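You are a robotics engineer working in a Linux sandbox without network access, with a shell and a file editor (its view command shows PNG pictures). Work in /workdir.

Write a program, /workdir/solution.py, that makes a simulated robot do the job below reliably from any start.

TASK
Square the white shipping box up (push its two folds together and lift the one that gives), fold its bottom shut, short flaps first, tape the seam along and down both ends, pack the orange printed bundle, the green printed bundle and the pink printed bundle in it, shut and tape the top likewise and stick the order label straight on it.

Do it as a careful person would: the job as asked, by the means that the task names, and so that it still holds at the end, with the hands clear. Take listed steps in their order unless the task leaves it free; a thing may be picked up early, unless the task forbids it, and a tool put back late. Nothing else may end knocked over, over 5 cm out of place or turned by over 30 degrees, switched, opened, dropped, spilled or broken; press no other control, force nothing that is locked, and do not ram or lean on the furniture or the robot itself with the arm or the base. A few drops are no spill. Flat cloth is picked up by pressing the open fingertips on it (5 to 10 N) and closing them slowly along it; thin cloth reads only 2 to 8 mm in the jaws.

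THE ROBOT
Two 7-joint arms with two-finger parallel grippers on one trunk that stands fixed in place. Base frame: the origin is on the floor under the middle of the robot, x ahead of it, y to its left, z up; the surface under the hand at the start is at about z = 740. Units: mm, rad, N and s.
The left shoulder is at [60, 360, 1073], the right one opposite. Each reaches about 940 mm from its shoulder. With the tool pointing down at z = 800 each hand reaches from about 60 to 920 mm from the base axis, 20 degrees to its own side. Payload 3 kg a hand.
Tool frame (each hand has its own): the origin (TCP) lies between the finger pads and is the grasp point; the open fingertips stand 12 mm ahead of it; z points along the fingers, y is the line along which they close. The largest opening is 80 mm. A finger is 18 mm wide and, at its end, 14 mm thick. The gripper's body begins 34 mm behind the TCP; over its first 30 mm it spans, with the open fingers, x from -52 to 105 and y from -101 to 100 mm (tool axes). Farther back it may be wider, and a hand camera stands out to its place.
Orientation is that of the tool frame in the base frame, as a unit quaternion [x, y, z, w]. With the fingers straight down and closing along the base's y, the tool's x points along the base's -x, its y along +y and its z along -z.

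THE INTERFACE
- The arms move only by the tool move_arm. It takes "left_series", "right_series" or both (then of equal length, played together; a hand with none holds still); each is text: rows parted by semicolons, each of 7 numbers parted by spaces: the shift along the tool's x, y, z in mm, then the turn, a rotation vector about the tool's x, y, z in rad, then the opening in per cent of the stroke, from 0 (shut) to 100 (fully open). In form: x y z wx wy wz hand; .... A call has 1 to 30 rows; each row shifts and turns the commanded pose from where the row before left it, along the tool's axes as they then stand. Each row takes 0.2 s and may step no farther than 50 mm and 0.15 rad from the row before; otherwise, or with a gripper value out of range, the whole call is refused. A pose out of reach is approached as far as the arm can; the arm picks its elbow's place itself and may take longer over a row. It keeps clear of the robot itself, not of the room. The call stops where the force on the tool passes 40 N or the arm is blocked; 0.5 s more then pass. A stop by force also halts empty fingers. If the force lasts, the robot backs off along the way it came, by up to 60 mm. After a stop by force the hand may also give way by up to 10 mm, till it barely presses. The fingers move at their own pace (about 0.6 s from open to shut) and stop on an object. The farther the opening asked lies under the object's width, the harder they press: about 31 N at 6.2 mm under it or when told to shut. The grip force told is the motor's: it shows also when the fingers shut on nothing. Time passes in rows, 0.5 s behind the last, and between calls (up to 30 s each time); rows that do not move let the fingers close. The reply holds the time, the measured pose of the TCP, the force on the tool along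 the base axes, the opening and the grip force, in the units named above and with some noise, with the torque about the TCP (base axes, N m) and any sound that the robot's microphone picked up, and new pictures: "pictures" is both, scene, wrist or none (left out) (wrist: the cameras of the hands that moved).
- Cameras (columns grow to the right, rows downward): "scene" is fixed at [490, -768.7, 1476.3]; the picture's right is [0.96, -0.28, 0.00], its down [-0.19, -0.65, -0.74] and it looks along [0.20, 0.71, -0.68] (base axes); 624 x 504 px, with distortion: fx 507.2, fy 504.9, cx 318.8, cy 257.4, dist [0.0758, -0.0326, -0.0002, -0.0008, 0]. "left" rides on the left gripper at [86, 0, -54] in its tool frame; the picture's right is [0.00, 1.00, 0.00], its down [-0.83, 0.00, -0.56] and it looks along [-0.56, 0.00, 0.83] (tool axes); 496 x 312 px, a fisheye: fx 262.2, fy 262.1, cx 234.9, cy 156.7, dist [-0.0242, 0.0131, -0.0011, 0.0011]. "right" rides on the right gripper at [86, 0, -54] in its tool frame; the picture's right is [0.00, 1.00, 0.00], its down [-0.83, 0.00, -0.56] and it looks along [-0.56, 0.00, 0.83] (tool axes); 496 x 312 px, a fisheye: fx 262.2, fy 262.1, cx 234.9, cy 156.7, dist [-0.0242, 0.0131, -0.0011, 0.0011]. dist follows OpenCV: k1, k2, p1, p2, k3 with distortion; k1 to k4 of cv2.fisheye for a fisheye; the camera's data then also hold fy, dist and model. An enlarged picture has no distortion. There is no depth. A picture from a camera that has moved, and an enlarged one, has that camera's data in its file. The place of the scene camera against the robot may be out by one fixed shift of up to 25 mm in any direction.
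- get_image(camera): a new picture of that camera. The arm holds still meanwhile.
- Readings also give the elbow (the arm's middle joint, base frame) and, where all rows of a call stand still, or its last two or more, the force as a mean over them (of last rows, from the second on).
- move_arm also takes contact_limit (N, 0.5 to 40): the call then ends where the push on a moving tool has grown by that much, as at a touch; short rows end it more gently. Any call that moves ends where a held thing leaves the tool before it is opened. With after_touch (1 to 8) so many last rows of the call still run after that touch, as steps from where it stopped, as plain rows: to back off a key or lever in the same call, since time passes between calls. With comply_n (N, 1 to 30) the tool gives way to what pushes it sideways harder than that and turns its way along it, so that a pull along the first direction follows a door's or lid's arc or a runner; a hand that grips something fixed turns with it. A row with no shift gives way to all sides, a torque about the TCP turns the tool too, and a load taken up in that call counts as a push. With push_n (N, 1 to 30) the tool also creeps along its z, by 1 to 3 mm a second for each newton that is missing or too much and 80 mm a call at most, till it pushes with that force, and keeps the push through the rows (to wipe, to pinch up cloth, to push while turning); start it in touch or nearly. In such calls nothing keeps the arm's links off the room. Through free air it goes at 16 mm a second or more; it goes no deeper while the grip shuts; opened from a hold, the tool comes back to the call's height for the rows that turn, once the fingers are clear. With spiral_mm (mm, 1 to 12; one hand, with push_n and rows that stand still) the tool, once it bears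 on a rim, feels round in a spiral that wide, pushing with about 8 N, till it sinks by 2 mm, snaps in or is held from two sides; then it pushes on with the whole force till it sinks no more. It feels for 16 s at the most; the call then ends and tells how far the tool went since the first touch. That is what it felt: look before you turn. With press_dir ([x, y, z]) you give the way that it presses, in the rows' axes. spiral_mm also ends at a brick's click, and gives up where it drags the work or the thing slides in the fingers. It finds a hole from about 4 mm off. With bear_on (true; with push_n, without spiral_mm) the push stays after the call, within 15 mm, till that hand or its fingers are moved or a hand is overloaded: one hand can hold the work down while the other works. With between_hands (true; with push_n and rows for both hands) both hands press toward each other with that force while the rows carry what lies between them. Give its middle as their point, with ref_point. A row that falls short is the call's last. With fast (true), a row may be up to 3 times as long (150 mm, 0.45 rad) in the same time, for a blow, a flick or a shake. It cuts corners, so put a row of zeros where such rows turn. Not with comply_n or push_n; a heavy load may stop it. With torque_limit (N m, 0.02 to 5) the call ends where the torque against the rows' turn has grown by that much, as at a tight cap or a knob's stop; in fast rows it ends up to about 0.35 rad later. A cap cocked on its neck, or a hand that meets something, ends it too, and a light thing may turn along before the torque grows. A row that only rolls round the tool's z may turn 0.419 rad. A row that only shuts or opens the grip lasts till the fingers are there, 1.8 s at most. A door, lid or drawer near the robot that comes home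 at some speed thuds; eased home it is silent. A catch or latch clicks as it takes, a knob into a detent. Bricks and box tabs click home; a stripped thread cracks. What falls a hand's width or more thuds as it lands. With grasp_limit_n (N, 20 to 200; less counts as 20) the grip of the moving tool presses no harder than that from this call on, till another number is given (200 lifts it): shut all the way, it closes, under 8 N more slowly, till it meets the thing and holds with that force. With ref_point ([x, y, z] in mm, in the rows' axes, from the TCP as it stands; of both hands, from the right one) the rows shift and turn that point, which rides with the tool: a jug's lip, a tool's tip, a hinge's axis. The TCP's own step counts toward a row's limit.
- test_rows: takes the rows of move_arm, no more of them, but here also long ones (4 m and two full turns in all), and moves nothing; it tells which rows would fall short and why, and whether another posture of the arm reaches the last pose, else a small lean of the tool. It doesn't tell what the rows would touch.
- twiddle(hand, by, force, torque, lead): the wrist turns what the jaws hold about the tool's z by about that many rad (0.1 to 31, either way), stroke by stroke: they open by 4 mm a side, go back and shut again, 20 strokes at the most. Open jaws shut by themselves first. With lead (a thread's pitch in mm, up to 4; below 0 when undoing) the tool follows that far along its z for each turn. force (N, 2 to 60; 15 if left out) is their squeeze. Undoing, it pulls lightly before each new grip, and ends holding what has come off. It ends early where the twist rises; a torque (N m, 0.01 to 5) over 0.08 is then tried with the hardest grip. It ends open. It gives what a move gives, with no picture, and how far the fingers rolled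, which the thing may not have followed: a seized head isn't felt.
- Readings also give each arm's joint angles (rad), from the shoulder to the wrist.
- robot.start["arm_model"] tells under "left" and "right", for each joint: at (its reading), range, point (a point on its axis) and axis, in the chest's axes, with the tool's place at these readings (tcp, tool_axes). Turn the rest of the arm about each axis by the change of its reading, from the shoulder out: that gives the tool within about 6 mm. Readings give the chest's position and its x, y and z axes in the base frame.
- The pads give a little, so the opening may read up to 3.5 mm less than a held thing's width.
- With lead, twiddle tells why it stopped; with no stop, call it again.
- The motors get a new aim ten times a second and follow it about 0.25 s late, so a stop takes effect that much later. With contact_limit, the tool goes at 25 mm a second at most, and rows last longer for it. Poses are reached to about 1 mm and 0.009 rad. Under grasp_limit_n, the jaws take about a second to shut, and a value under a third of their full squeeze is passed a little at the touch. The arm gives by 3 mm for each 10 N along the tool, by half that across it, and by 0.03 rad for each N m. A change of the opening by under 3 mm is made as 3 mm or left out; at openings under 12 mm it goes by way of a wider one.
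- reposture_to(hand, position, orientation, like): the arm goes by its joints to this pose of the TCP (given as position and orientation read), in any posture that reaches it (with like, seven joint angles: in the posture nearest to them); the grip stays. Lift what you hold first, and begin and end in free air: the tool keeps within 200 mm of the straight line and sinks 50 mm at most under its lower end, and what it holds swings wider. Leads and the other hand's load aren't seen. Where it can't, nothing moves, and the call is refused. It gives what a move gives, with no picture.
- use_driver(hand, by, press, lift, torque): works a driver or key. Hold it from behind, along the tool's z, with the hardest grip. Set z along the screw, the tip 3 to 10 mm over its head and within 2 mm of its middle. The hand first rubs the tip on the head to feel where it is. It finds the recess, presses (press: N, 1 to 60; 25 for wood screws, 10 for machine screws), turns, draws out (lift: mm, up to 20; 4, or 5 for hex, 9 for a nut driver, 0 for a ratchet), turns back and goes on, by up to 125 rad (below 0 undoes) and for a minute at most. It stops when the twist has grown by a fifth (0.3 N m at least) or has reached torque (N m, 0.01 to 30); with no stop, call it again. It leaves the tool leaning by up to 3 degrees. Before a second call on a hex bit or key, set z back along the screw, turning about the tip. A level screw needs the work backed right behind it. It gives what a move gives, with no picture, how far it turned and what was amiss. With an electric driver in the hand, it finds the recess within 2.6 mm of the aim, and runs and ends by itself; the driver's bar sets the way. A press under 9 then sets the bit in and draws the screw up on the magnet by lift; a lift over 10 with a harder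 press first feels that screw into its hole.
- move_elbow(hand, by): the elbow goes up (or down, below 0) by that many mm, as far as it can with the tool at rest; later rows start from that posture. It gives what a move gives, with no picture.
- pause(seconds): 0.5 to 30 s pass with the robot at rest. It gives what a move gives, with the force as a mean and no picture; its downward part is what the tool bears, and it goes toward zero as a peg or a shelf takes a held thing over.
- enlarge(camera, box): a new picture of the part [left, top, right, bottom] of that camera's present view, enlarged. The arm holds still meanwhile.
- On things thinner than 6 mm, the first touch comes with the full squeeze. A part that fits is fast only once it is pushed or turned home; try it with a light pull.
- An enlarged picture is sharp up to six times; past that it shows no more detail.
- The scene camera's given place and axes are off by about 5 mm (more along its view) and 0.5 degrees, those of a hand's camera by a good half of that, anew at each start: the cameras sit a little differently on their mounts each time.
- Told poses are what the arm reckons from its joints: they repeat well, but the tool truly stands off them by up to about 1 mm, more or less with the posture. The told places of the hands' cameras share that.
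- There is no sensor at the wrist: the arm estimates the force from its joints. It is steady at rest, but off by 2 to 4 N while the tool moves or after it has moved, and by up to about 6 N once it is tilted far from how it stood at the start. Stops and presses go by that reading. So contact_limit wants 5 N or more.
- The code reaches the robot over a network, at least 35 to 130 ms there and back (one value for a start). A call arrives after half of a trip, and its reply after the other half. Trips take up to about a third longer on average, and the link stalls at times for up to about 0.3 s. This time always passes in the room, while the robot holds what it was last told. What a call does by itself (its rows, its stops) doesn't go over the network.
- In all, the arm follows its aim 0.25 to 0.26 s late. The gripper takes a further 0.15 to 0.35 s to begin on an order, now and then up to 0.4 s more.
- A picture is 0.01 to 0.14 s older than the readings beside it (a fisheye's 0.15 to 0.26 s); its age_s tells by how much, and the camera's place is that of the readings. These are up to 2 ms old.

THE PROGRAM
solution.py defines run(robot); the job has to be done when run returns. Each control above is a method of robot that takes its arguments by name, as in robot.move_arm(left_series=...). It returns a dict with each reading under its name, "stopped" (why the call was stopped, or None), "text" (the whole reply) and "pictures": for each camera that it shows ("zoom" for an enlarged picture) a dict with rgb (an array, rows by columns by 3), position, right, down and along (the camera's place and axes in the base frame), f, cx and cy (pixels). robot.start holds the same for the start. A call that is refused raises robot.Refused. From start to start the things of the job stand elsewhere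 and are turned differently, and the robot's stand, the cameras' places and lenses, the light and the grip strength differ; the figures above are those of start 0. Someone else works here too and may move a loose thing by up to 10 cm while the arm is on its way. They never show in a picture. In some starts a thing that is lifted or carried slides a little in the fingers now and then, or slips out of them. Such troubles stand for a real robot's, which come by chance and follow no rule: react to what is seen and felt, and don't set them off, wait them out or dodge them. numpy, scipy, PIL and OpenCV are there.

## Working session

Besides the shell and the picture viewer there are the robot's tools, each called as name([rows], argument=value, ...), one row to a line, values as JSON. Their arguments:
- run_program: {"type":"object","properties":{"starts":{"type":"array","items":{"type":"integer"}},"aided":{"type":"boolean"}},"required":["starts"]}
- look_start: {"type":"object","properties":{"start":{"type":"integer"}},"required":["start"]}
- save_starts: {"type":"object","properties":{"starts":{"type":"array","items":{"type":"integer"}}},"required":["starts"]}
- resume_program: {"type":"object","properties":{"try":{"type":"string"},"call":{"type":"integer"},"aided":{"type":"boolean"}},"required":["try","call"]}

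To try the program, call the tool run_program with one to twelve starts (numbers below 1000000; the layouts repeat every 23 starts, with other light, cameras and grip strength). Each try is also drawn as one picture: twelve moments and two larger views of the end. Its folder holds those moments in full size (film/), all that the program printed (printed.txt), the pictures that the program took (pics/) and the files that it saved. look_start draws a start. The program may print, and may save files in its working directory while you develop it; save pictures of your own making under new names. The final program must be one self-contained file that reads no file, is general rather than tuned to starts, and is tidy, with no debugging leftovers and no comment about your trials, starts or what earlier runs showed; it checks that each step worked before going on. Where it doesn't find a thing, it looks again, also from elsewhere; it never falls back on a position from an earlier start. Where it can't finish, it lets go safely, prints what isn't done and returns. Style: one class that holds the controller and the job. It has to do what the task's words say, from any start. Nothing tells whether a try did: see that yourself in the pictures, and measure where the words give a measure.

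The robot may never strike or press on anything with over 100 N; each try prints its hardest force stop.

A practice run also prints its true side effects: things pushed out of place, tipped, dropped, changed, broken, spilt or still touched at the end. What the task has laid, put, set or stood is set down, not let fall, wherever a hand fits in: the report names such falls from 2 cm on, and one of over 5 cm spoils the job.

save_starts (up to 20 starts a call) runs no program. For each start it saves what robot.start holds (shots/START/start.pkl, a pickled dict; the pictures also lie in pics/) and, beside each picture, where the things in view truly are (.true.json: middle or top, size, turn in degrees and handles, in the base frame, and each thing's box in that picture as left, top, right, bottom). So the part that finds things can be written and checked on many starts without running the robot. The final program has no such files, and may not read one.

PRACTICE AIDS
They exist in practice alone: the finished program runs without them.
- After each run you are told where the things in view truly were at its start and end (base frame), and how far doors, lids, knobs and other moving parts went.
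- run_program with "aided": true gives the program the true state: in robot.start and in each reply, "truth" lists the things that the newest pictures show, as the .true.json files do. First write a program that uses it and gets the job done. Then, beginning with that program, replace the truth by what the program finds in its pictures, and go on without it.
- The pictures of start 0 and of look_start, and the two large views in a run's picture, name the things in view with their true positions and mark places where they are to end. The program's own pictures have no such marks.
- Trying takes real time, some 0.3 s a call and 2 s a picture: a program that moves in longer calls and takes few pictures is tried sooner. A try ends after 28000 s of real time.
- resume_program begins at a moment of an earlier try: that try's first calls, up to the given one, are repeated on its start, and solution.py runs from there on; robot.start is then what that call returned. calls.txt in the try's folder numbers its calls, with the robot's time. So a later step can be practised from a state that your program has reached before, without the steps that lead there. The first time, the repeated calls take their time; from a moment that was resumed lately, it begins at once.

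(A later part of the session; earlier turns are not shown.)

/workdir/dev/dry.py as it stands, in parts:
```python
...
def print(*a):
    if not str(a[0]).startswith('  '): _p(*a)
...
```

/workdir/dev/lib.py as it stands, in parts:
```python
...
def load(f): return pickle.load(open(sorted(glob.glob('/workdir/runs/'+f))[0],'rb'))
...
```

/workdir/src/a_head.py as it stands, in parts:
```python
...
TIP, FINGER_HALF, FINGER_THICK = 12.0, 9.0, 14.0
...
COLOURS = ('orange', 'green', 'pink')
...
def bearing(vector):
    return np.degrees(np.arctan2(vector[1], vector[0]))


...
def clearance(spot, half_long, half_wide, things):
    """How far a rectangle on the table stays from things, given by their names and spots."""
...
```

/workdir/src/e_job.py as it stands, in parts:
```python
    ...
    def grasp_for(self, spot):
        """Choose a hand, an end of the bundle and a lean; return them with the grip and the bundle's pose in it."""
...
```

```bash
cd /workdir; cat src/b_vision.py; cat src/y_aids.py src/z_dev.py dev/steps.py dev/mk.py dev/ed.py
```

```text
# ---------------------------------------------------------------- finding things
# A model is a list of features (tone, points, inward) in a thing's own axes. With
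# inward given, the tone steps up across the points; with None, it is high at them.

def project(picture, points):
    """The columns and rows at which a hand's fisheye sees points."""
    view = np.array([picture['right'], picture['down'], picture['along']], np.float32)
    x, y, z = np.moveaxis((points - picture['position']).astype(np.float32) @ view.T, -1, 0)
    radius = np.hypot(x, y) + np.float32(1e-6)
    angle = np.arctan2(radius, z)
    scale = angle * np.polyval(np.float32([*picture['dist'][3::-1], 1.0]), angle * angle) / radius
    return picture['f'] * x * scale + picture['cx'], picture['fy'] * y * scale + picture['cy']


def tones(rgb):
    """Maps of a picture's brightness and colours, scaled so that 1 is a clear difference."""
    red, green, blue = np.log(cv2.GaussianBlur(rgb.astype(np.float32), (0, 0), 0.6) + 8.0).transpose(2, 0, 1)
    hues = {'orange': np.minimum(red - green, green - blue), 'pink': np.minimum(red, blue) - green,
            'green': green - np.maximum(red, blue), 'red': red - green - np.abs(green - blue)}
    return {'light': red / 0.25, 'blue': (blue - red) / 0.2,
            'rim': cv2.morphologyEx(red - blue, cv2.MORPH_TOPHAT, np.ones((7, 7))) / 0.09 - 0.45,
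            **{hue: np.maximum(level - 0.1, 0.0) / 0.2 for hue, level in hues.items()}}


def sample(picture, tone, points, spread=0):
    """A tone at points (rows, columns, 3), its peaks widened by spread pixels; NaN out of view."""
    maps = picture['tones']
    if spread and (tone, spread) not in maps:
        maps[tone, spread] = cv2.GaussianBlur(cv2.dilate(maps[tone], np.ones((2 * spread - 1,) * 2)), (0, 0), spread / 2)
    columns, rows = project(picture, points)
    return cv2.remap(maps[tone, spread] if spread else maps[tone], columns.astype(np.float32), rows.astype(np.float32),
                     cv2.INTER_LINEAR, borderMode=cv2.BORDER_CONSTANT, borderValue=np.nan)


def match(pictures, model, poses, width):
    """How well a model fits, from 0 to 1, at each pose (x, y, yaw, rise), to within width."""
    def placed(points):
        cosine, sine = cos(poses[:, 2:3]), sin(poses[:, 2:3])
        return np.stack([poses[:, :1] + cosine * points[:, 0] - sine * points[:, 1],
                         poses[:, 1:2] + sine * points[:, 0] + cosine * points[:, 1], poses[:, 3:4] + points[:, 2]], -1)

    total = seen = 0.0
    for tone, points, inward in model:
        spots = [placed(points)] if inward is None else [placed(points + side * width * inward) for side in (1, -1)]
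        for picture in pictures:
            if inward is None:
                level = sample(picture, tone, spots[0], max(1, round(width)))
            else:
                level = sample(picture, tone, spots[0]) - sample(picture, tone, spots[1])
            total, seen = total + np.nansum(np.tanh(level), 1), seen + np.isfinite(level).sum(1)
    return total / np.maximum(seen, sum(len(points) for _, points, _ in model))


def fit(pictures, build, guess, spans, step=8.0):
    """Search the poses (x, y, yaw, rise, shape) within spans of a guess; return the best and its match."""
    size = max(np.hypot(*points[:, :2].T).max() for _, points, _ in build(guess[4]))
    scale = np.array([1.0, 1.0, 70.0 / size, 1.0, 0.5])

    def grid(centre, counts, pace):
        lines = [value + pace * unit_step * np.arange(-count, count + 1)
                 for value, count, unit_step in zip(centre, counts, scale)]
        return np.stack(np.meshgrid(*lines), -1).reshape(-1, 5)

    def scores(poses, width):
        result = np.zeros(len(poses))
        for shape in np.unique(poses[:, 4]):
            same = np.flatnonzero(poses[:, 4] == shape)
            for part in np.array_split(same, len(same) // 2000 + 1):
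                result[part] = match(pictures, build(shape), poses[part].astype(np.float32), width)
        return result

    poses = grid(guess, np.round(np.array(spans) / scale / step).astype(int), step)
    rough, found = scores(poses, 0.9 * step), []
    for _ in range(4):
        pose = poses[np.argmax(rough)]
        rough[np.abs((poses - pose) / scale).max(1) < 2.1 * step] = -1.0
        for pace, width in (step / 2, 0.7 * step), (step / 4, 0.4 * step), (step / 8, step / 4), (step / 20, step / 4):
            for _ in range(6):
                near = grid(pose, np.sign(spans).astype(int), pace)
                before, pose = pose, near[np.argmax(scores(near, width))]
                if np.allclose(before, pose):
                    break
        found.append((pose, scores(pose[None], 0.4 * step)[0]))
    return max(found, key=lambda each: each[1])


def edge(tone, start, end, inward=None, count=10):
    return tone, np.linspace(start, end, 2 * count + 1)[1::2], None if inward is None else unit(inward)


def sides(tone, half_long, half_wide, height, count, middle=(0.0, 0.0)):
    """The two edges along x of a level rectangle."""
    return [edge(tone, *([middle[0] + end * half_long, middle[1] + side * half_wide, height] for end in (-1, 1)), -side * Y, count)
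            for side in (-1, 1)]


def ends(tone, half_long, half_wide, height, count, middle=(0.0, 0.0)):
    """The two edges along y of a level rectangle."""
    return [edge(tone, *([middle[0] + end * half_long, middle[1] + side * half_wide, height] for side in (-1, 1)), -end * X, count)
            for end in (-1, 1)]


def outline(tone, half_long, half_wide, height, count, middle=(0.0, 0.0)):
    return (sides(tone, half_long, half_wide, height, count, middle)
            + ends(tone, half_long, half_wide, height, count, middle))


def pads_model(opening):
    """The dark pads against the grey fingers, for a hand that points down with its camera behind."""
    features = []
    for side in -1, 1:
        tip, heel, far = np.array([[-8.0, 9.3, -11.5], [-8.0, 9.3, 4.0], [10.0, 9.3, 4.0]]) * [1, side, 1] + side * opening / 2 * Y
        features += [edge('light', tip, heel, side * Y, 6), edge('light', heel, far, side * Y + Z, 6),
                     edge('light', tip, tip - 7.0 * side * Y, -Z, 4)]
    return features


def flat_model(_):
    return outline('light', (LONG + WIDE) / 2, FLAP + DEEP / 2, TABLE + 10.0, 14)


def sleeve_model(corner):
    """The top wall of the sleeve as it lies, and the end wall that leans away from the left hand."""
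    slope, half = cos(corner) * X + sin(corner) * Z, (FLAP + DEEP / 2) * Y
    foot = (TABLE + 2 * CARD) * Z - (LONG + WIDE * cos(corner)) / 2 * X
    return (outline('light', LONG / 2, half[1], foot[2] + WIDE * slope[2], 12, (WIDE / 2 * slope[0], 0.0))
            + [edge('light', foot + side * half, foot + side * half + WIDE * slope, -side * Y, 6) for side in (-1, 1)]
            + [edge('light', foot - half, foot + half, slope, 8)])


def rims(height, corner, short):
    """The brown cut edges of flaps that stand upright."""
    across = (WIDE + CARD) / 2 * np.array([cos(corner), sin(corner), 0.0])
    pairs = [(side * across, 131.0 * X) for side in (-1, 1)] + [(end * 136.0 * X, 0.94 * across) for end in (-1, 1) if short]
    return [edge('rim', height * Z + middle - half, height * Z + middle + half, count=14) for middle, half in pairs]


def upturned_model(corner):
    return rims(CREASES['bottom'][1] + FLAP, corner, True)


def half_shut_model(_):
    """Upside down, with the short flaps folded in."""
    flaps = [ends('light', FLAP / 2, 50.0, CREASES['bottom'][0], 7, (end * (LONG - FLAP) / 2, 0.0)) for end in (-1, 1)]
    return rims(CREASES['bottom'][1] + FLAP, 90.0, False) + flaps[0] + flaps[1]


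def upright_model(_):
    return rims(CREASES['top'][1] + FLAP, 90.0, True)


def spread_model(angle):
    """Upright, with the long flaps bent out by an angle."""
    features = []
    for side in -1, 1:
        out, crease = sin(angle) * side * Y + cos(angle) * Z, side * (WIDE + CARD) / 2 * Y + CREASES['top'][1] * Z
        for start in crease, crease + FLAP * out:
            features.append(edge('light', start - 125.0 * X, start + 125.0 * X, out if start is crease else -out))
        features += [edge('light', crease + 133.0 * end * X, crease + 133.0 * end * X + FLAP * out, -end * X, 7) for end in (-1, 1)]
    return features


def shut_model(height):
    """The white top on either side of the tape."""
    return (sides('light', 130.0, HALF_WIDE - 1.0, height, 12)
            + ends('light', 136.0, 22.0, height, 6, (0.0, -56.0)) + ends('light', 136.0, 22.0, height, 6, (0.0, 56.0)))


def packed_model(colour, height, _):
    """A bundle's coloured end caps."""
    caps = [outline(colour, 8.6, BUNDLE[1] / 2, height, 3, (end * 114.0, 0.0)) for end in (-1, 1)]
    return caps[0] + caps[1]


def held_model(colour, pitch):
    """The caps of a bundle about its own middle, its far end tipped down by pitch."""
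    return [(tone, points @ turn(Y, pitch).T, turn(Y, pitch) @ inward)
            for tone, points, inward in packed_model(colour, BUNDLE[2] / 2, None)]


def bundle_model(colour, height, _):
    return packed_model(colour, height, _) + sides('light', 100.0, BUNDLE[1] / 2, height, 6)


def gun_model(_):
    """The red handle and the red hub of the roll."""
    around = np.array([turn(Z, angle) @ X for angle in range(0, 360, 18)])
    return sides('red', 55.0, 11.5, 774.0, 10, (5.0, 0.0)) + [('red', [131.0, 26.0, 793.0] + 35.5 * around, -around)]


def label_model(_):
    return outline('light', LABEL[0] / 2, LABEL[1] / 2, LABEL_HEIGHT, 8)


def table_model(_):
    return [edge('blue', [0.0, -600.0, TABLE], [0.0, 600.0, TABLE], X, 80)]


def tape_model(height):
    return [edge('orange', [-130.0, aside, height], [130.0, aside, height], count=13) for aside in (-12.0, 12.0)]


# The states of the box: model, its shape and the shape's span, least match, and the hands' height for a look.
STATES = {
    'flat': (flat_model, 0.0, 0.0, 0.6, 1030.0),
    'sleeve': (sleeve_model, 72.0, 30.0, 0.45, 1100.0),
    'upturned': (upturned_model, 90.0, 20.0, 0.33, 1170.0),
    'half shut': (half_shut_model, 0.0, 0.0, 0.55, 1170.0),
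    'bottom shut': (shut_model, CREASES['bottom'][1] + CARD / 2, 0.0, 0.6, 1100.0),
    'upright': (upright_model, 0.0, 0.0, 0.33, 1090.0),
    'spread': (spread_model, 78.0, 12.0, 0.55, 1090.0),
    'top shut': (shut_model, CREASES['top'][1] + CARD / 2, 0.0, 0.65, 1020.0),
}
# The things on the table: model, least match, and the middle and spans of where they may lie.
THINGS = {
    'gun': (gun_model, 0.55, (700.0, -340.0, 0.0), (180.0, 240.0, 45.0)),
    'label': (label_model, 0.5, (800.0, -520.0, 0.0), (220.0, 220.0, 45.0)),
    **{colour: (partial(bundle_model, colour, TABLE + BUNDLE[2]), 0.4, (770.0, 230.0, 0.0), (230.0, 470.0, 90.0))
       for colour in COLOURS},
}



    def look(s, *hands):
        s.T = {}; super().look(*hands); s.k += 1; s.qs = []
        import sys; tag = sys._getframe(1).f_code.co_name.replace('look_at_', '')
        pickle.dump(dict(pictures={h: {k: v for k, v in p.items() if k != 'tones'} for h, p in zip(hands or HANDS, s.pictures)}, truth=s.T, held=s.held, things=s.things,
                         reading={k: v for k, v in s.reading.items() if k not in ('pictures', 'arm_model')}, box=s.box), open('v%02d_%s.pkl' % (s.k, tag), 'wb'))
    def find(s, *a, **k):
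        r = super().find(*a, **k); s.qs.append('%.2f' % r[2]); return r
    def true_corner(s):
        for n, k in (('left wall', 1), ('right wall', 1), ('back wall', -1)):
            t = s.T.get('white shipping box ' + n)
            if t: return t['now'] if k > 0 else 180 - t['now']
    def err(s, name):
        t = s.T.get({'gun': 'red tape gun', 'label': 'order label'}.get(name, name + ' printed bundle'))
        if not t: return s.things[name].round()
        e = s.things[name] - [*(t['handles'][0] if name == 'gun' else t['centre'])[:2], t['yaw'] + 90 * (name == 'label')]; e[2] = (e[2] + 90) % 180 - 90
        return 'e%s' % e.round().astype(int)
    def search(s, *names):
        try: super().search(*names)
        finally: print('   search v%d' % s.k, *s.qs, *[s.err(n) for n in names if n in s.things])
    def look_at(s, name, *a):
        g = s.things[name].copy()
        try: super().look_at(name, *a)
        finally: print('   %s v%d' % (name, s.k), *s.qs, s.err(name), 'MOVED %s' % (s.things[name] - g) if np.abs(s.things[name] - g)[:2].max() > 12 else '')
    def look_at_box(s, *states):
        g = s.box.copy()
        try: super().look_at_box(*states)
        finally: print('   %s v%d' % (s.state, s.k), *s.qs, s.box, 'd%s' % (s.box - g).round().astype(int), 'c%.0f' % (s.corner or 0), s.true_corner() if s.state in ('sleeve', 'upturned', 'half shut') else '', brief(s.T.values()) if s.state in ('half shut', 'spread') and 0 else '')
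    def look_at_held_gun(s, end):
        s.move(right=s.with_gun(end, 150, 45), step=15., swing=5., settle=1); s.look('left'); s.gun_in_hand()
    last = np.zeros(6)
    def gun_in_hand(s, changes=False):
        t = s.T.get('red tape gun')
        if t:
            p, R = s.pose('right'); Q = s.held[1].T @ R.T; now = np.r_[Q @ (np.array(t['handles'][0]) - p) + GUN_GRIP, Q @ (np.array(t['centre']) - p) + GUN_GRIP - [93, 18, 0]]
            if not changes or np.abs(now - s.last).max() > 2.5: s.last = now; print('   gun in hand #%d t%.0f' % (s.robot.n, s.reading['time']), now.round().astype(int), 'g%.0f' % s.reading['right_gripper_force'], s.reading['right_ft_torque'], s.force('right'), p.astype(int))
    def look_at_held_bundle(s, hand, colour):
        h = s.held
        try: super().look_at_held_bundle(hand, colour)
        finally:
            p, R = s.pose(hand); t = s.T.get(colour + ' printed bundle')
            if t: print(' true slip', h[1].T @ (R.T @ (np.array(t['centre']) - p) - h[0]), t['tilt'])
    def look_at_held_label(s):
        s.look('right')
    def look_at_label(s):
        t = s.T.get('order label'); c, u, n = axes(s.box)
        if t: print('   label at', round((t['centre'] - c) @ u), round((t['centre'] - c) @ n), t['centre'][2], t['yaw'] + 90 - s.box[2], t['tilt'])
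    def look_into_box(s, colour):
        c, u, n = axes(s.box)
        print('    ', [(t['name'][0], round((t['centre'] - c) @ u), round((t['centre'] - c) @ n), t['centre'][2], round(t['yaw'] - s.box[2]), t['tilt']) for t in s.T.values() if 'bundle' in t['name'] and np.linalg.norm((t['centre'] - c)[:2]) < 150])
import pickle, os
VERBOSE = 0
np.set_printoptions(precision=1, suppress=True, linewidth=200)
class Proxy:
    def __init__(s, robot, n): s.r, s.n, s.Refused, s.start = robot, n, robot.Refused, robot.start
    def __getattr__(s, name):
        f = getattr(s.r, name)
        def g(**k):
            s.n += 1
            return f(**k)
        return g
def brief(truth):
    o = []
    for t in truth:
        n = t['name']
        if n == 'white shipping box': o.insert(0, 'BOX%s y%.0f t%.0f' % ([int(v) for v in t['centre']], t['yaw'], t['tilt']))
        elif 'now' in t: o.append(''.join(w[0] for w in n.split()[3:]).replace('bw', 'Bw') + '=%.0f' % t['now'])
    return ' '.join(sorted(o))
class Dev(Packer):
    k = 0; T = {}; margin = {}
    def note(s, reply):
        r = super().note(reply)
        if 'truth' in reply: s.T = {**s.T, **{t['name']: t for t in reply['truth']}}; s.seen = reply['truth']
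        lo, hi = np.array([-2.86,-1.73,-2.86,0.1,-2.86,-0.58,-3.65]), np.array([2.86,1.73,2.86,3.04,2.86,3.12,2.08])
        for h in HANDS:
            if h + '_joint angles' in reply:
                q = np.array(reply[h + '_joint angles']); m = np.minimum(q - lo, hi - q)
                if m.min() < s.margin.get(h, (9,))[0]: s.margin[h] = (round(float(m.min()), 2), 'j%d' % (m.argmin() + 1), s.robot.n)
        if reply.get('stopped') and 'changed' not in reply['stopped'] or 'out of reach' in reply['text']: print('  !! call', s.robot.n, reply.get('stopped'), [t[:200] for t in reply['text'].split('\n') if 'out of reach' in t])
        if 'thud' in str(reply.get('heard')): print('  !! thud at', s.robot.n)
        return r
    def move(s, *a, **k):
        ok = super().move(*a, **k)
        for h in HANDS:
            d = s.pose(h)[0] - s.aim[h][0]; e = np.degrees(Rotation.from_matrix(s.pose(h)[1].T @ s.aim[h][1]).magnitude())
            if np.linalg.norm(d) > 4 + 0.8 * np.linalg.norm(s.force(h)) or e > 4: print('  ?? call', s.robot.n, h, d, '%.1f deg' % e, s.force(h), repr(s.reading['text'][:VERBOSE]))
        if GUNLOG and s.held is not None and s.width('right') > 15 and s.width('right') < 30:
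            s.T = {}; s.note(s.robot.get_image(camera='scene')); s.gun_in_hand(True)
        return ok
    def log(s, *a): print('  ', *['%.1f' % v if isinstance(v, float) else v for v in a], end=';')
    def show(s, tag):
        o = [tag, '#%d' % s.robot.n, 't=%.0f' % s.reading['time']]
        for h in HANDS: o.append('%s%s f%s w%.0f' % (h[0].upper(), np.round(s.pose(h)[0]).astype(int), s.force(h), s.width(h)) + ' j%.1f,%.1f,%.1f' % tuple(s.reading[h + '_joint angles'][4:]))
        print(' '.join(' '.join(o).split()))
    def trace(s, tag, pic=None):
        if TRACE or pic: s.show(tag)
        if TRACE > 1 if pic is None else pic:
            rep = s.note(s.robot.get_image(camera='scene')); s.k += 1
            cv2.imwrite('s%02d_%s.png' % (s.k, tag), rep['pictures']['scene']['rgb'][:, :, ::-1])
            if 'truth' in rep: print('     ', brief(rep['truth']))
#AIDS
def run(robot):
    first, n = 0, 0
    if RESUME:
        n, d = pickle.load(open('/workdir/runs/%s/at_%s.pkl' % RESUME, 'rb')); first = [a for a, *_ in STEPS].index(RESUME[1])
    p = Dev(Proxy(robot, n))
    if RESUME:
        p.__dict__.update(d); p.reading.update(robot.start)
        for h in HANDS:
            if np.linalg.norm(p.pose(h)[0] - p.aim[h][0]) > 3 + 0.45 * np.linalg.norm(p.force(h)): print('resync', h); p.aim[h] = p.pose(h)
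    for name, fn in STEPS[first:]:
        pickle.dump((p.robot.n, {k: v for k, v in p.__dict__.items() if k not in ('robot', 'pictures')}), open('at_%s.pkl' % name, 'wb'))
        print('==', name, p.robot.n, *['%s%s' % (h[0], m) for h, m in p.margin.items() if m[0] < 0.1]); p.margin = {}
        if name == STOP: return
        try: fn(p)
        except (RuntimeError, robot.Refused) as e:
            import traceback
            print('FAILED', e, [(f.name, f.lineno) for f in traceback.extract_tb(e.__traceback__)][1:]); p.trace('failed', True); print([p.reading[h + '_joint angles'] for h in HANDS]); return
    print('== end', p.robot.n, p.margin)
STEPS = [('survey', lambda s: s.survey()), ('open', lambda s: s.advance(s.open_flat, 'sleeve')), ('tip', lambda s: s.advance(s.stand_up, 'upturned')),
         ('short', lambda s: s.advance(s.fold_short_bottom, 'half shut')), ('carry', lambda s: s.carry_to_station()), ('long', lambda s: s.fold_long_bottom()),
         ('tape1', lambda s: (s.tape('bottom'), s.look_at_box('bottom shut'), s.sees_tape('bottom'))), ('flip', lambda s: s.advance(s.turn_over, 'upright')), ('splay', lambda s: s.advance(s.spread, 'spread')),
         ('orange', lambda s: s.pack('orange')), ('green', lambda s: s.pack('green')), ('pink', lambda s: s.pack('pink')),
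         ('top', lambda s: s.fold_top()), ('tape2', lambda s: (s.tape('top'), s.look_at_box('top shut'), s.sees_tape('top'))), ('label', lambda s: s.stick_label())]
import sys, glob, pickle
# usage: mk.py [stop=..] [resume=try:step] [trace=0/1] [aids=0/1]
o = dict(a.split('=') for a in sys.argv[1:])
src = ''.join(open(f).read() for f in sorted(glob.glob('/workdir/src/[a-x]_*.py')))
res = tuple(o['resume'].split(':')) if 'resume' in o else None
dev = open('/workdir/src/z_dev.py').read().replace('#AIDS', open('/workdir/src/y_aids.py').read() + open('/workdir/src/y_exp.py').read())
src += '\nRESUME = %r\nSTOP = %r\nTRACE = %s\nGUNLOG = %s\n' % (res, o.get('stop'), o.get('trace', '0'), o.get('gunlog', '0')) + open('/workdir/dev/steps.py').read() + dev
open('/workdir/solution.py', 'w').write(src); compile(src, 'solution.py', 'exec')
if res: print('resume', res[0], 'call', pickle.load(open('/workdir/runs/%s/at_%s.pkl' % res, 'rb'))[0])
def sub(f, a, b, n=1):
    f='/workdir/src/'+{'a':'a_head.py','b':'b_vision.py','c':'c_ctrl.py','d':'d_look.py','e':'e_job.py','y':'y_aids.py','z':'z_dev.py'}.get(f,f)
    s=open(f).read(); assert s.count(a)>=1, (f,a); assert n==0 or s.count(a)==1, ('many',f,a); open(f,'w').write(s.replace(a,b))
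def cut(f, a, b, new):
    f='/workdir/src/'+{'a':'a_head.py','b':'b_vision.py','c':'c_ctrl.py','d':'d_look.py','e':'e_job.py','y':'y_aids.py','z':'z_dev.py'}.get(f,f)
    s=open(f).read(); assert s.count(a)==1,(a,s.count(a)); i=s.index(a); j=s.index(b,i+1) if b else len(s); open(f,'w').write(s[:i]+new+s[j:])
```

```bash
cd /workdir/runs/065_start0; ls . film pics | head -120; cat printed.txt | tail -30; tail -32 calls.txt | cut -c1-260
```

```text
.:
at_carry.pkl
at_long.pkl
at_open.pkl
at_short.pkl
at_survey.pkl
at_tape1.pkl
at_tip.pkl
calls.txt
film
film.png
pics
printed.txt
s14_failed.png
solution.py
v01_calibrate.pkl
v02_calibrate.pkl
v03_search.pkl
v04_box.pkl
v05_box.pkl
v06_box.pkl
v07_box.pkl
v08_box.pkl
v09_box.pkl
v10_held_flaps.pkl
v11_look_at.pkl
v12_look_at.pkl
v13_held_gun.pkl

film:
00_0s.png
01_50s.png
02_115s.png
03_192s.png
04_295s.png
05_308s.png
06_322s.png
07_329s.png
08_356s.png
09_361s.png
10_365s.png
11_367s.png

pics:
000_left.json
000_left.png
000_right.json
000_right.png
000_scene.json
000_scene.png
001_left.json
001_left.png
002_right.json
002_right.png
008_left.json
008_left.png
009_right.json
009_right.png
012_left.json
012_left.png
013_right.json
013_right.png
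022_left.json
022_left.png
023_right.json
023_right.png
041_left.json
041_left.png
042_right.json
042_right.png
060_left.json
060_left.png
061_right.json
061_right.png
071_left.json
071_left.png
072_right.json
072_right.png
085_left.json
085_left.png
086_right.json
086_right.png
100_right.json
100_right.png
102_right.json
102_right.png
111_right.json
111_right.png
119_scene.json
119_scene.png
121_scene.json
121_scene.png
122_left.json
122_left.png
124_scene.json
124_scene.png
126_scene.json
126_scene.png
128_scene.json
128_scene.png
130_scene.json
130_scene.png
132_scene.json
132_scene.png
135_scene.json
135_scene.png
137_scene.json
137_scene.png
139_scene.json
139_scene.png
141_scene.json
141_scene.png
143_scene.json
143_scene.png
145_scene.json
145_scene.png
147_scene.json
147_scene.png
149_scene.json
149_scene.png
== survey 0
   search v3 0.85 0.99 0.83 0.78 0.64 e[ 0 -2  1] e[ 3 -2  0] e[-2 -1  0] e[-1 -2  0] e[ 0 -1 -1]
   flat v4 0.98 [705.5  -8.9 -90. ] d[5 2 0] c0  
== open 11
   flat v5 0.82 [605.1 -29.2 -90. ] d[0 1 0] c0  
   sleeve v6 0.67 0.38 [605.6 -23.8 -90.2] d[  0 -10   0] c76 77.3 
== tip 33
   upturned v7 0.63 0.34 [629.4  -8.2 -90.2] d[4 2 0] c92 89.6 
== short 48
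   half shut v8 0.86 0.43 [629.4  -6.2 -89.8] d[0 2 0] c0 89.3 
== carry 56
   half shut v9 0.90 [658.8 -51.2 -20. ] d[ 4 -1  0] c0 89.2 
== long 68
   held flaps 0.7 [ 1.  -0.8  0.7];== tape1 79
   gun v11 1.00 [ 649. -348.    3.] 
   gun v12 1.00 [ 630. -341.    3.] 
   gun in hand #99 t297 [-1  0  0 -1 -1 -1] g31 [0.17, -0.39, -0.46] [-2.7 -1.8 -8.1] [ 834 -110 1136]
   far wall 2.4 -18;   top 2.8;  ?? call 135 right [ 5.5 -3.3  8.1] 4.5 deg [ 8.2 -3.5  9.4] ''
   gun in hand #136 t330 [  1 -16  -1  -7   7  -1] g31 [0.18, -2.61, -0.68] [ 8.2 -3.5  9.4] [ 787  -96 1098]
  !! thud at 137
   gun in hand #138 t335 [ 1  0  0  2 -1 -1] g31 [0.19, -0.51, -0.43] [-2.5 -1.4 -7. ] [ 783  -93 1088]
FAILED the tape gun does not meet the box [('<lambda>', 1233), ('tape', 1027), ('feel_wall', 978)]
failed #161 t=367 L[693 5 923] f[-1.4 0.2 -1.7] w16 j0.4,1.0,-1.8 R[ 438 30 1024] f[-2.2 -1. -8.5] w22 j2.8,0.9,-0.6
      BOX[265, -105, 116] y177 t91
[[0.051, 0.759, 0.445, 1.484, 0.379, 0.955, -1.751], [-0.279, -0.18, 1.035, 2.597, 2.772, 0.857, -0.607]]
131 327.6 s move_arm
132 327.6 s get_image
133 328.8 s move_arm
134 328.8 s get_image
135 330.4 s move_arm
136 330.4 s get_image
137 335.4 s move_arm
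138 335.5 s get_image
139 337.6 s move_arm
140 337.7 s get_image
141 344.2 s move_arm
142 348.4 s move_arm
143 348.4 s get_image
144 354.8 s move_arm
145 354.8 s get_image
146 356.0 s move_arm
147 356.1 s get_image
148 358.2 s move_arm
149 358.2 s get_image
150 359.6 s move_arm
151 359.6 s get_image
152 361.0 s move_arm
153 361.1 s get_image
154 362.4 s move_arm
155 362.5 s get_image
156 363.8 s move_arm
157 363.9 s get_image
158 365.2 s move_arm
159 365.3 s get_image
160 366.7 s move_arm
161 366.7 s get_image
162 366.8 s get_image
```

```bash
cd /workdir/runs/065_start0; cat ../../dev/mont.py; python3 - <<'E'
import cv2, numpy as np
ims=[]
for n in (124,126,128,130,132,135,137,139,141):
    im=cv2.imread('pics/%03d_scene.png'%n)
    c=im[20:300,170:480]
    c=cv2.resize(c,None,fx=1.6,fy=1.6,interpolation=cv2.INTER_CUBIC)
    cv2.putText(c,str(n),(5,20),0,0.7,(0,255,255),2); ims.append(c)
cv2.imwrite('/tmp/m.png',np.vstack([np.hstack(ims[i:i+3]) for i in (0,3,6)]))
E
sed -n 108,132p calls.txt | tr '\n' '|'
```

```text
import sys, cv2, numpy as np
# usage: mont.py out cols height files...
out, cols, H = sys.argv[1], int(sys.argv[2]), int(sys.argv[3])
ims = []
for f in sys.argv[4:]:
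    flip = f.endswith('@'); f = f.rstrip('@')
    im = cv2.imread(f)
    if flip: im = im[::-1, ::-1].copy()
    im = cv2.resize(im, (int(im.shape[1] * H / im.shape[0]), H), interpolation=cv2.INTER_AREA if H < im.shape[0] else cv2.INTER_CUBIC)
    cv2.putText(im, f.split('/')[-1][:-4], (3, 13), 0, 0.45, (0, 255, 255), 1)
    ims.append(im)
rows = [np.hstack(ims[i:i + cols]) for i in range(0, len(ims), cols)]
W = max(r.shape[1] for r in rows)
cv2.imwrite(out, np.vstack([np.pad(r, ((0, 0), (0, W - r.shape[1]), (0, 0))) for r in rows]))
108 307.6 s move_arm|109 307.6 s get_image|110 314.2 s move_arm|111 315.4 s move_arm|112 315.4 s get_image|113 316.6 s move_arm|114 316.6 s get_image|115 317.8 s move_arm|116 317.9 s get_image|117 319.0 s move_arm|118 319.1 s get_image|119 320.2 s move_arm|120 320.3 s get_image|121 321.5 s move_arm|122 321.5 s get_image|123 322.7 s move_arm|124 322.7 s get_image|125 323.9 s move_arm|126 323.9 s get_image|127 325.1 s move_arm|128 325.2 s get_image|129 326.3 s move_arm|130 326.4 s get_image|131 327.6 s move_arm|132 327.6 s get_image|
```

View /tmp/m.png

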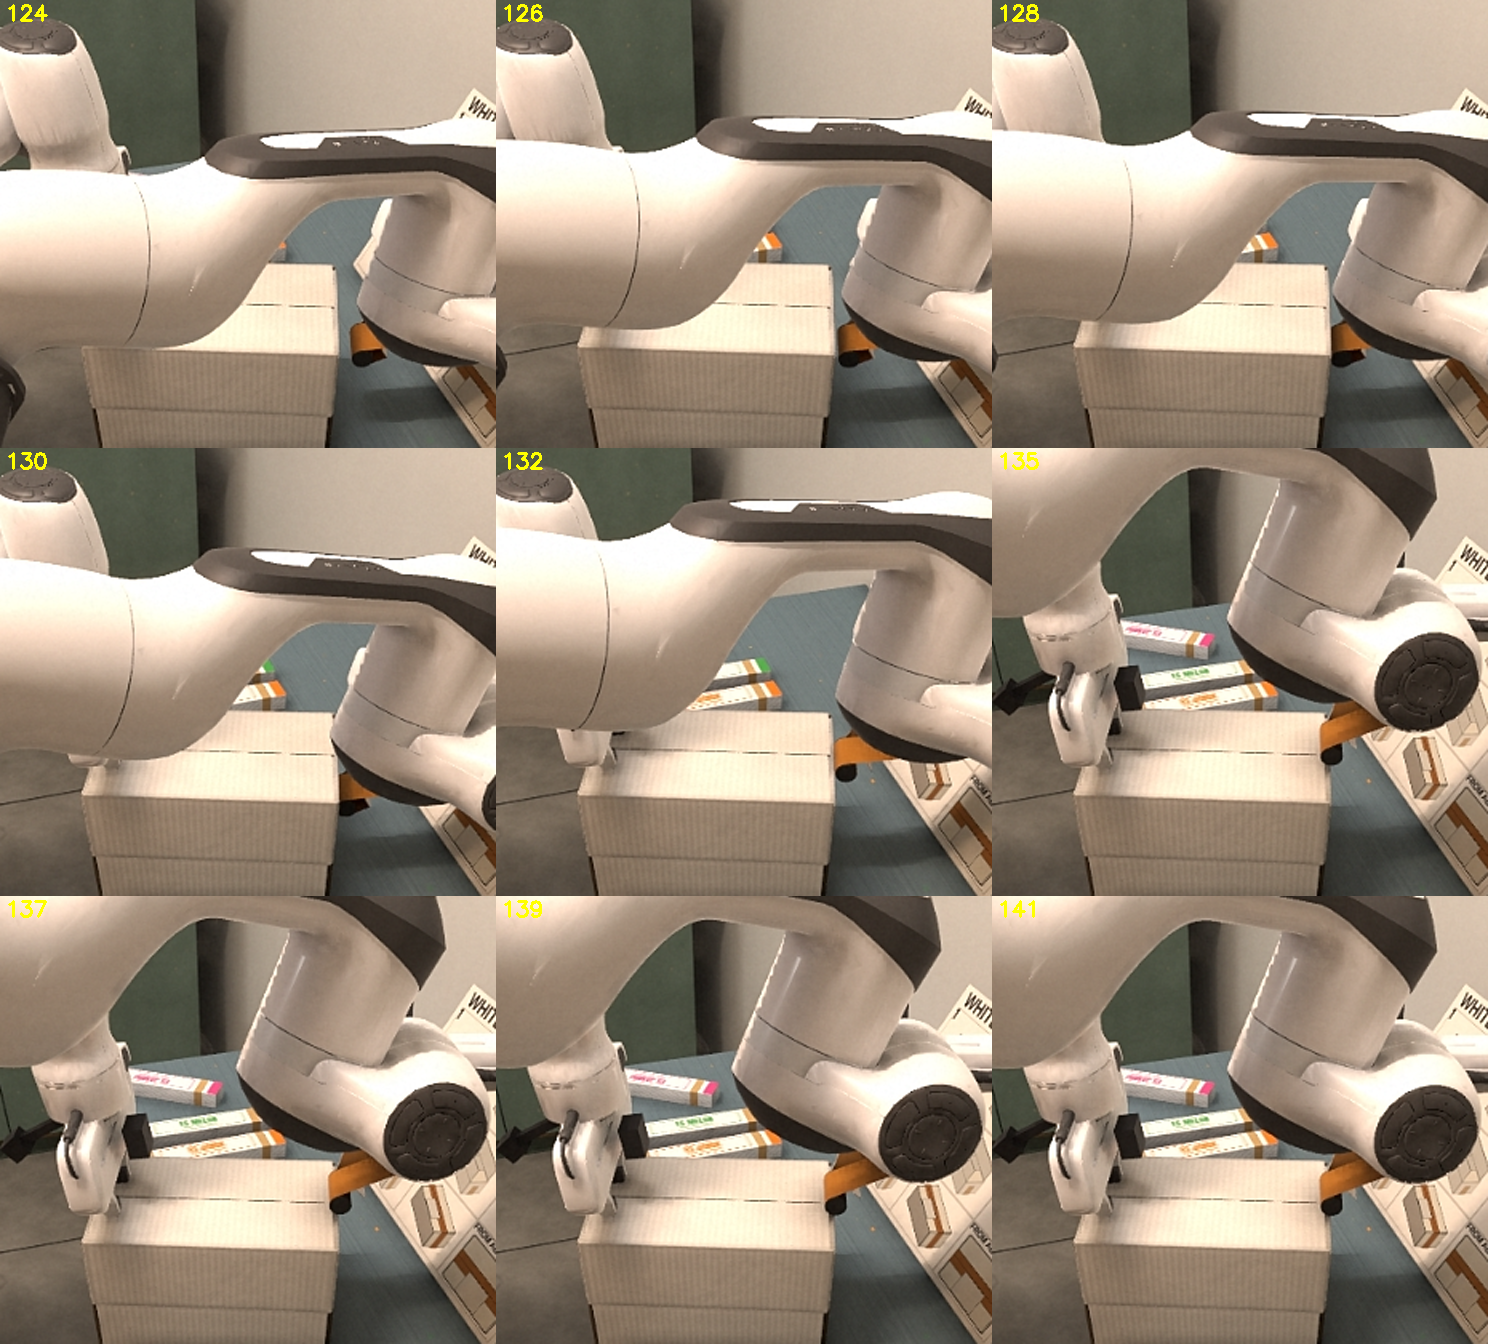

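```bash
cd /workdir/runs/065_start0; ls pics/*scene.png | tr '\n' ' '; python3 - <<'E'
import cv2, numpy as np, glob
ims=[]
fs=sorted(glob.glob('pics/*scene.png'))
fs=[f for f in fs if int(f[5:8])>=141]
for f in (fs[0],fs[3],fs[6],fs[7],fs[8],fs[9]):
    im=cv2.imread(f)
    c=im[60:260,190:470]
    c=cv2.resize(c,None,fx=1.8,fy=1.8,interpolation=cv2.INTER_CUBIC)
    cv2.putText(c,f[5:8],(5,20),0,0.7,(0,255,255),2); ims.append(c)
cv2.imwrite('/tmp/m.png',np.vstack([np.hstack(ims[i:i+3]) for i in (0,3)]))
E
```

```text
pics/000_scene.png pics/119_scene.png pics/121_scene.png pics/124_scene.png pics/126_scene.png pics/128_scene.png pics/130_scene.png pics/132_scene.png pics/135_scene.png pics/137_scene.png pics/139_scene.png pics/141_scene.png pics/143_scene.png pics/145_scene.png pics/147_scene.png pics/149_scene.png pics/151_scene.png pics/153_scene.png pics/155_scene.png pics/157_scene.png pics/159_scene.png pics/161_scene.png pics/163_scene.png pics/166_scene.png pics/168_scene.png pics/170_scene.png pics/172_scene.png pics/174_scene.png pics/176_scene.png pics/178_scene.png pics/180_scene.png pics/182_scene.png pics/184_scene.png pics/185_scene.png 
```

View /tmp/m.png

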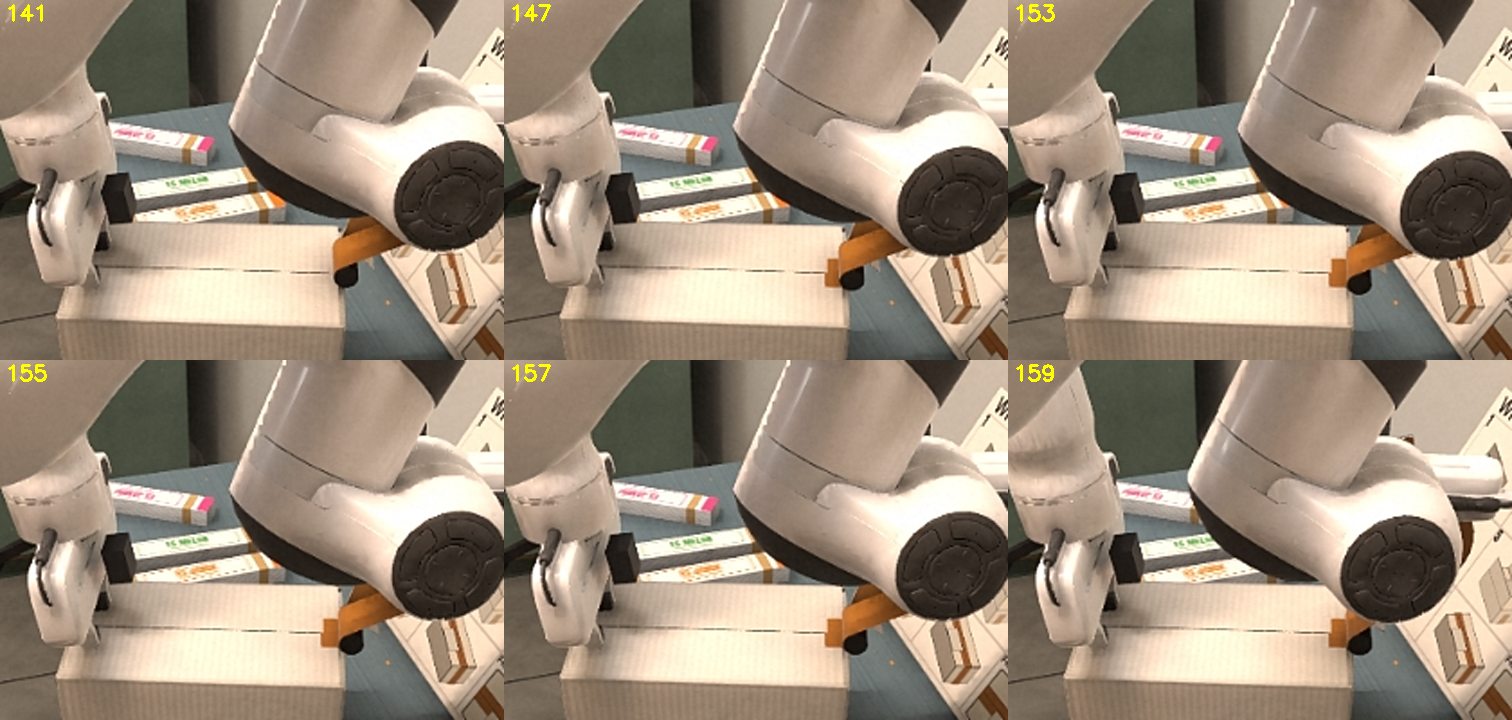

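```bash
cd /workdir/dev; cat dry.py; cat lib.py | head -70; cat pk.py; python3 - <<'E'
import pickle, numpy as np
np.set_printoptions(precision=0, suppress=True, linewidth=200)
L=pickle.load(open('layouts.pkl','rb'))
print(type(L), len(L))
for k in (L if isinstance(L,dict) else range(len(L))):
    print(k, L[k])
    break
E
```

```text
from lib import *
exec(open('steps.py').read())
L=pickle.load(open('layouts.pkl','rb'))
class Dry(Packer):
    def __init__(s,l):
        class R: start={**{h+'_position':[520,300*SIDE[h],1130] for h in HANDS},**{h+'_orientation':[0,1,0,0] for h in HANDS}}
        super().__init__(R); s.l=l; s.worst={}; s.things={k:v.copy() for k,v in l['things'].items()}; s.f=0
    def pose(s,h): return s.aim[h] if hasattr(s,'aim') else super().pose(h)
    def force(s,h): s.f+=3; return np.array([0,0,s.f])
    def trace(s,*a): pass
    log=trace
    def wait(s,t): pass
    def calibrate(s,h): pass
    def search(s,*a): pass
    def look(s,*a): pass
    def find(s,model,spot,*a,**k):
        if model is table_model: return [s.l['edge']],0,1
        if model is flat_model and s.box is None: return s.l['box'].copy(),0,1
        return np.array(spot,float), 65. if model is sleeve_model else 90., 1.
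    def look_at_held_gun(s,*a): pass
    look_at_held_bundle=sees_packed=look_at_held_label=look_at_label=look_into_box=look_at_held_gun
    def feel_wall(s,end,along,up,lean): return along
    def check(s,h,w):
        k=(sys._getframe(2).f_code.co_name,sys._getframe(3).f_code.co_name,sys._getframe(4).f_code.co_name); k=next((x for x in k if x not in ('move','both','travel','rise','hover','peer','grip')),k[-1])
        st=np.degrees(Rotation.from_matrix(reaching(h,*w[:2])[1].T@w[1]).magnitude())
        if st>s.worst.get((k,h[0]),2.5): s.worst[k,h[0]]=round(st)
    def repose(s,h,w,p): s.check(h,w); s.aim[h]=(np.array(w[0],float),w[1])
    def move(s,left=None,right=None,**k):
        s.heard+='rip snap'
        for h,way in zip(HANDS,(left,right)):
            if way is None: continue
            for w in way if isinstance(way,list) else [way]:
                s.aim[h]=tuple(o if n is None else np.array(n,float) for o,n in zip(s.aim[h],w)); s.check(h,s.aim[h])
        return True
_p=print
def print(*a):
    if not str(a[0]).startswith('  '): _p(*a)
for i,l in L.items():
    if i in (9,15): continue
    p=Dry(l)
    for n,f in STEPS: f(p)
    print(i,p.station[:2].round(),*['%s:%s%d'%(k,h,v) for (k,h),v in p.worst.items()], (p.things['gun']-l['things']['gun'])[:2].round())
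import glob, pickle, json, time, sys
src=''.join(open(f).read() for f in sorted(glob.glob('/workdir/src/[a-x]_*.py')))
exec(compile(src,'src','exec'))
np.set_printoptions(precision=2, suppress=True, linewidth=200)
def shot(i):
    s=pickle.load(open(f'/workdir/shots/{i}/start.pkl','rb')); T={}
    for cam in ('scene','left','right'):
        j=json.load(open(f'/workdir/shots/{i}/pics/000_{cam}.true.json'))
        for t in (j if isinstance(j,list) else j['things']): T[t['name']]=t
    return s,T
def ortho(c, spot, z, hu, hn, k=2., tone=None):
    o,u,n=axes(spot,z)
    a=np.arange(-hu,hu,1/k); b=np.arange(hn,-hn,-1/k)
    P=o+a[None,:,None]*u+b[:,None,None]*n
    x,y=project(c,P)
    return cv2.remap(c['rgb'] if tone is None else c['tones'][tone],x.astype(np.float32),y.astype(np.float32),cv2.INTER_CUBIC)
def load(f): return pickle.load(open(sorted(glob.glob('/workdir/runs/'+f))[0],'rb'))
def ticks(im,k=2.):
    im=np.ascontiguousarray(im[:,:,::-1]); h,w=im.shape[:2]
    for a in range(-300,301,10):
        L=12 if a%50==0 else 5
        cv2.line(im,(int(w/2+a*k),0),(int(w/2+a*k),L),(0,255,255),1); cv2.line(im,(0,int(h/2+a*k)),(L,int(h/2+a*k)),(0,255,255),1)
    cv2.drawMarker(im,(w//2,h//2),(0,255,255),cv2.MARKER_CROSS,8)
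    return im
def mont(ims,k,out='/workdir/pics/m.png'):
    H=max(i.shape[0] for i in ims); W=max(i.shape[1] for i in ims)
    ims=[np.pad(i,((0,H-i.shape[0]+2),(0,W-i.shape[1]+2),(0,0))) for i in ims]; ims+=[np.zeros_like(ims[0])]*(-len(ims)%k)
    cv2.imwrite(out,np.vstack([np.hstack(ims[i:i+k]) for i in range(0,len(ims),k)]))
def prep(c, off=None):
    c=dict(c); c['tones']=tones(c['rgb']); c['position']=np.array(c['position'],float)
    if off is not None: c['position']=c['position']+np.array([c['right'],c['down'],c['along']]).T@off
    return c
def calib(c, p, R, w):
    c=prep(c); yaw=bearing(-R[:,0])
    pose,q=fit([c],lambda _:pads_model(w),[p[0],p[1],yaw,p[2],0],[10,10,0,10,0],2.0)
    d=p-pose[[0,1,3]]
    return np.array([c['right'],c['down'],c['along']])@d,q
def calibs(s):
    return {h:calib(s['pictures'][h],np.array(s[h+'_position']),Rotation.from_quat(s[h+'_orientation']).as_matrix(),s[h+'_width']) for h in HANDS}
def draw(c,model,pose,k=1):
    im=cv2.resize(np.ascontiguousarray(c['rgb'][:,:,::-1]),None,fx=k,fy=k,interpolation=cv2.INTER_CUBIC)
    for _,P,_ in model:
        x,y=project(c,P@turn(Z,pose[2]).T+[pose[0],pose[1],pose[3]])
        for a,b in zip(x,y): cv2.circle(im,(int((a+.5)*k),int((b+.5)*k)),1,(0,255,255),-1)
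    return im
def truths(T):
    o={}
    for c in COLOURS:
        t=T.get(c+' printed bundle')
        if t: o[c]=np.array([*t['centre'][:2],t['yaw']])
    t=T.get('red tape gun')
    if t: o['gun']=np.array([*t['handles'][0][:2],t['yaw']])
    t=T.get('order label')
    if t: o['label']=np.array([*t['centre'][:2],t['yaw']+90])
    t=T.get('white shipping box inside')
    if t: c, u, n = axes([*t['top'][:2], t['yaw']]); o['flat']=np.array([*(c + 80 * u + 40 * n)[:2], t['yaw']])
    return o
def builder(k): return {'gun':gun_model,'label':label_model,'flat':flat_model}.get(k, lambda _:bundle_model(k,768.,0))
def err(p,t): e=p[:3]-t[:3]; e[2]=(e[2]+90)%180-90; return e
_C={}
def cal(i):
    if i not in _C: _C[i]=calibs(shot(i)[0])
    return _C[i]
import sys, pickle, cv2, numpy as np, glob
# usage: pk.py out cols pkl...
ims=[]
for f in sys.argv[3:]:
    f,*hs=f.split(':')
    for g in sorted(glob.glob(f)):
        d=pickle.load(open(g,'rb'))
        for h,c in d['pictures'].items():
            if hs and h not in hs: continue
            im=np.ascontiguousarray(c['rgb'][:,:,::-1]); cv2.putText(im,g.split('/')[-2][:3]+' '+g.split('/')[-1][:-4]+' '+h,(3,13),0,0.45,(0,255,255),1); ims.append(im)
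k=int(sys.argv[2]); ims+=[np.zeros_like(ims[0])]*(-len(ims)%k)
cv2.imwrite(sys.argv[1],np.vstack([np.hstack(ims[i:i+k]) for i in range(0,len(ims),k)]))
<class 'dict'> 20
0 {'things': {'orange': array([728., 265.,   1.]), 'green': array([734., 340.,  -1.]), 'pink': array([692., 502., 147.]), 'gun': array([ 649., -347.,    2.]), 'label': array([ 773., -465.,    0.])}, 'box': array([703., -10., -90.]), 'edge': np.float64(528.0)}
```

```bash
cd /workdir/dev; cat > t15.py <<'E'
from lib import *
L=pickle.load(open('layouts.pkl','rb'))
np.set_printoptions(precision=0, suppress=True, linewidth=200)
class P(Packer):
    def __init__(s): pass
for i,l in L.items():
    if i in (6,9,13,14,15): continue
    p=P(); p.things={k:v.copy() for k,v in l['things'].items()}; p.box=l['box']; p.table_edge=l['edge']
    beside = [p.things[c][1] for c in COLOURS if p.things[c][1] > p.box[1] + 100.0]
    right, left = p.things['gun'][1] + 243.0, min(beside + [400.0]) - 272.0
    middle = (right + left) / 2
    p.box = np.array([np.clip(655.0, p.table_edge + 110.0, p.table_edge + 130.0), np.clip(-50.0, min(right, middle), max(left, middle)), -20.0])
    o=[]
    rest=dict(p.things)
    for c in COLOURS:
        hand,grip,held=p.grasp_for(p.things[c]); rest.pop(c)
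        tip=grip[0]+TIP*grip[1][:,2]; yaw=bearing(grip[1][:,0])
        body=grip[0]-34*grip[1][:,2]
        f=clearance([*tip[:2],yaw],9,28+14,rest)
        w=clearance([*body[:2],yaw],32,101,{'box':p.box})
        o.append('%s %s%s f%.0f w%.0f'%(c[0],hand[0],p.things[c],f,w))
    print(i,p.box[:2],' | '.join(o))
E
python3 t15.py
```

```text
0 [655. -50.] o l[728. 265.   1.] f12 w38 | g l[734. 340.  -1.] f75 w112 | p l[692. 502. 147.] f700 w254
1 [ 655. -127.] o l[696. 145.   5.] f32 w-16 | g l[728. 234.  -3.] f10 w84 | p l[723. 315.   6.] f629 w151
2 [655. -50.] o l[747. 253.  -5.] f8 w38 | g l[790. 336.   5.] f9 w122 | p l[ 821.  405. -180.] f601 w201
3 [655. -50.] o r[853. -87. -90.] f147 w-29 | g l[ 749.  271. -165.] f138 w43 | p l[842. 438. -11.] f695 w250
4 [655.  -5.] o l[731. 357.  -2.] f57 w84 | g l[729. 480.   0.] f24 w198 | p l[ 709.  568. -179.] f714 w280
5 [687. -56.] o l[897. 216. 180.] f23 w44 | g l[805. 300.   4.] f53 w90 | p l[834. 398. 165.] f658 w209
7 [685. -47.] o l[733. 300.  -4.] f42 w63 | g l[843. 400.   2.] f22 w190 | p l[779. 493. -15.] f643 w275
8 [655. -50.] o l[714. 252.  -3.] f32 w24 | g l[603. 434.  99.] f133 w305 | p l[801. 433. -82.] f683 w314
10 [655. -27.] o l[ 744.  346. -174.] f40 w95 | g l[785. 444.  -1.] f39 w204 | p l[719. 562. 160.] f682 w314
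11 [655. -50.] o l[777. 271.   3.] f7 w58 | g l[734. 340.  -1.] f50 w112 | p l[707. 462. 148.] f634 w223
12 [687. -82.] o l[865. 190. 176.] f43 w37 | g l[837. 299.  -8.] f77 w134 | p l[776. 466. -23.] f681 w274
16 [ 687. -113.] o l[783. 159.   5.] f22 w2 | g l[763. 240. 176.] f89 w78 | p l[ 922.  374. -167.] f693 w237
17 [685. -70.] o l[758. 202.  -1.] f17 w0 | g l[782. 281.  -2.] f66 w82 | p l[839. 389. -16.] f657 w217
18 [687. -50.] o l[764. 314.  -2.] f17 w87 | g l[761. 396.  -1.] f32 w162 | p l[815. 539.  26.] f667 w307
19 [686. -62.] o l[747. 210.   3.] f99 w-5 | g l[ 927.  296. -178.] f77 w127 | p l[785. 449.  -8.] f707 w239
```

```bash
cd /workdir; python3 dev/mont.py /tmp/m.png 2 504 shots/3/pics/000_scene.png shots/1/pics/000_scene.png; cd dev; python3 pk.py /tmp/m2.png 2 ../runs/064_start3/v03_search.pkl; python3 - <<'E'
import pickle, numpy as np
np.set_printoptions(precision=0, suppress=True, linewidth=200)
L=pickle.load(open('layouts.pkl','rb'))
for k,l in L.items():
    if k not in (6,9,13,14,15): print(k,l['things']['gun'],l['things']['label'],l['box'],l['edge'])
E
```

```text
0 [ 649. -347.    2.] [ 773. -465.    0.] [703. -10. -90.] 528.0
1 [ 699. -426.   -1.] [ 711. -589.  -10.] [ 646. -153.  -96.] 528.4
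2 [ 660. -332.    5.] [ 797. -504.   15.] [721. -17. -93.] 525.4
3 [ 648. -372.   -1.] [ 691. -555.   23.] [674. -31. -89.] 528.6
4 [ 708. -248.   -2.] [ 833. -398.   12.] [665.  49. -94.] 528.4
5 [ 680. -378.    2.] [ 875. -541.  -20.] [703. -54. -74.] 577.0
7 [ 714. -290.   15.] [ 897. -426.   -2.] [672.  34. -86.] 575.0
8 [ 638. -303.    0.] [ 695. -482.   -5.] [703. -10. -90.] 526.6
10 [ 687. -270.    5.] [ 756. -412.    9.] [716.  65. -99.] 527.4
11 [ 646. -304.   -6.] [ 731. -485.  -12.] [740.  10. -87.] 528.6
12 [ 680. -369.    4.] [ 715. -538.   -8.] [716. -78. -77.] 577.0
16 [ 799. -445.   -4.] [ 768. -615.   20.] [ 693. -110.  -90.] 576.6
17 [ 693. -409.   13.] [ 785. -551.    5.] [687. -82. -85.] 575.4
18 [ 685. -302.   14.] [ 883. -445.  -22.] [717.  25. -87.] 576.6
19 [ 707. -351.   -9.] [ 737. -538.    9.] [691. -86. -83.] 576.4
```

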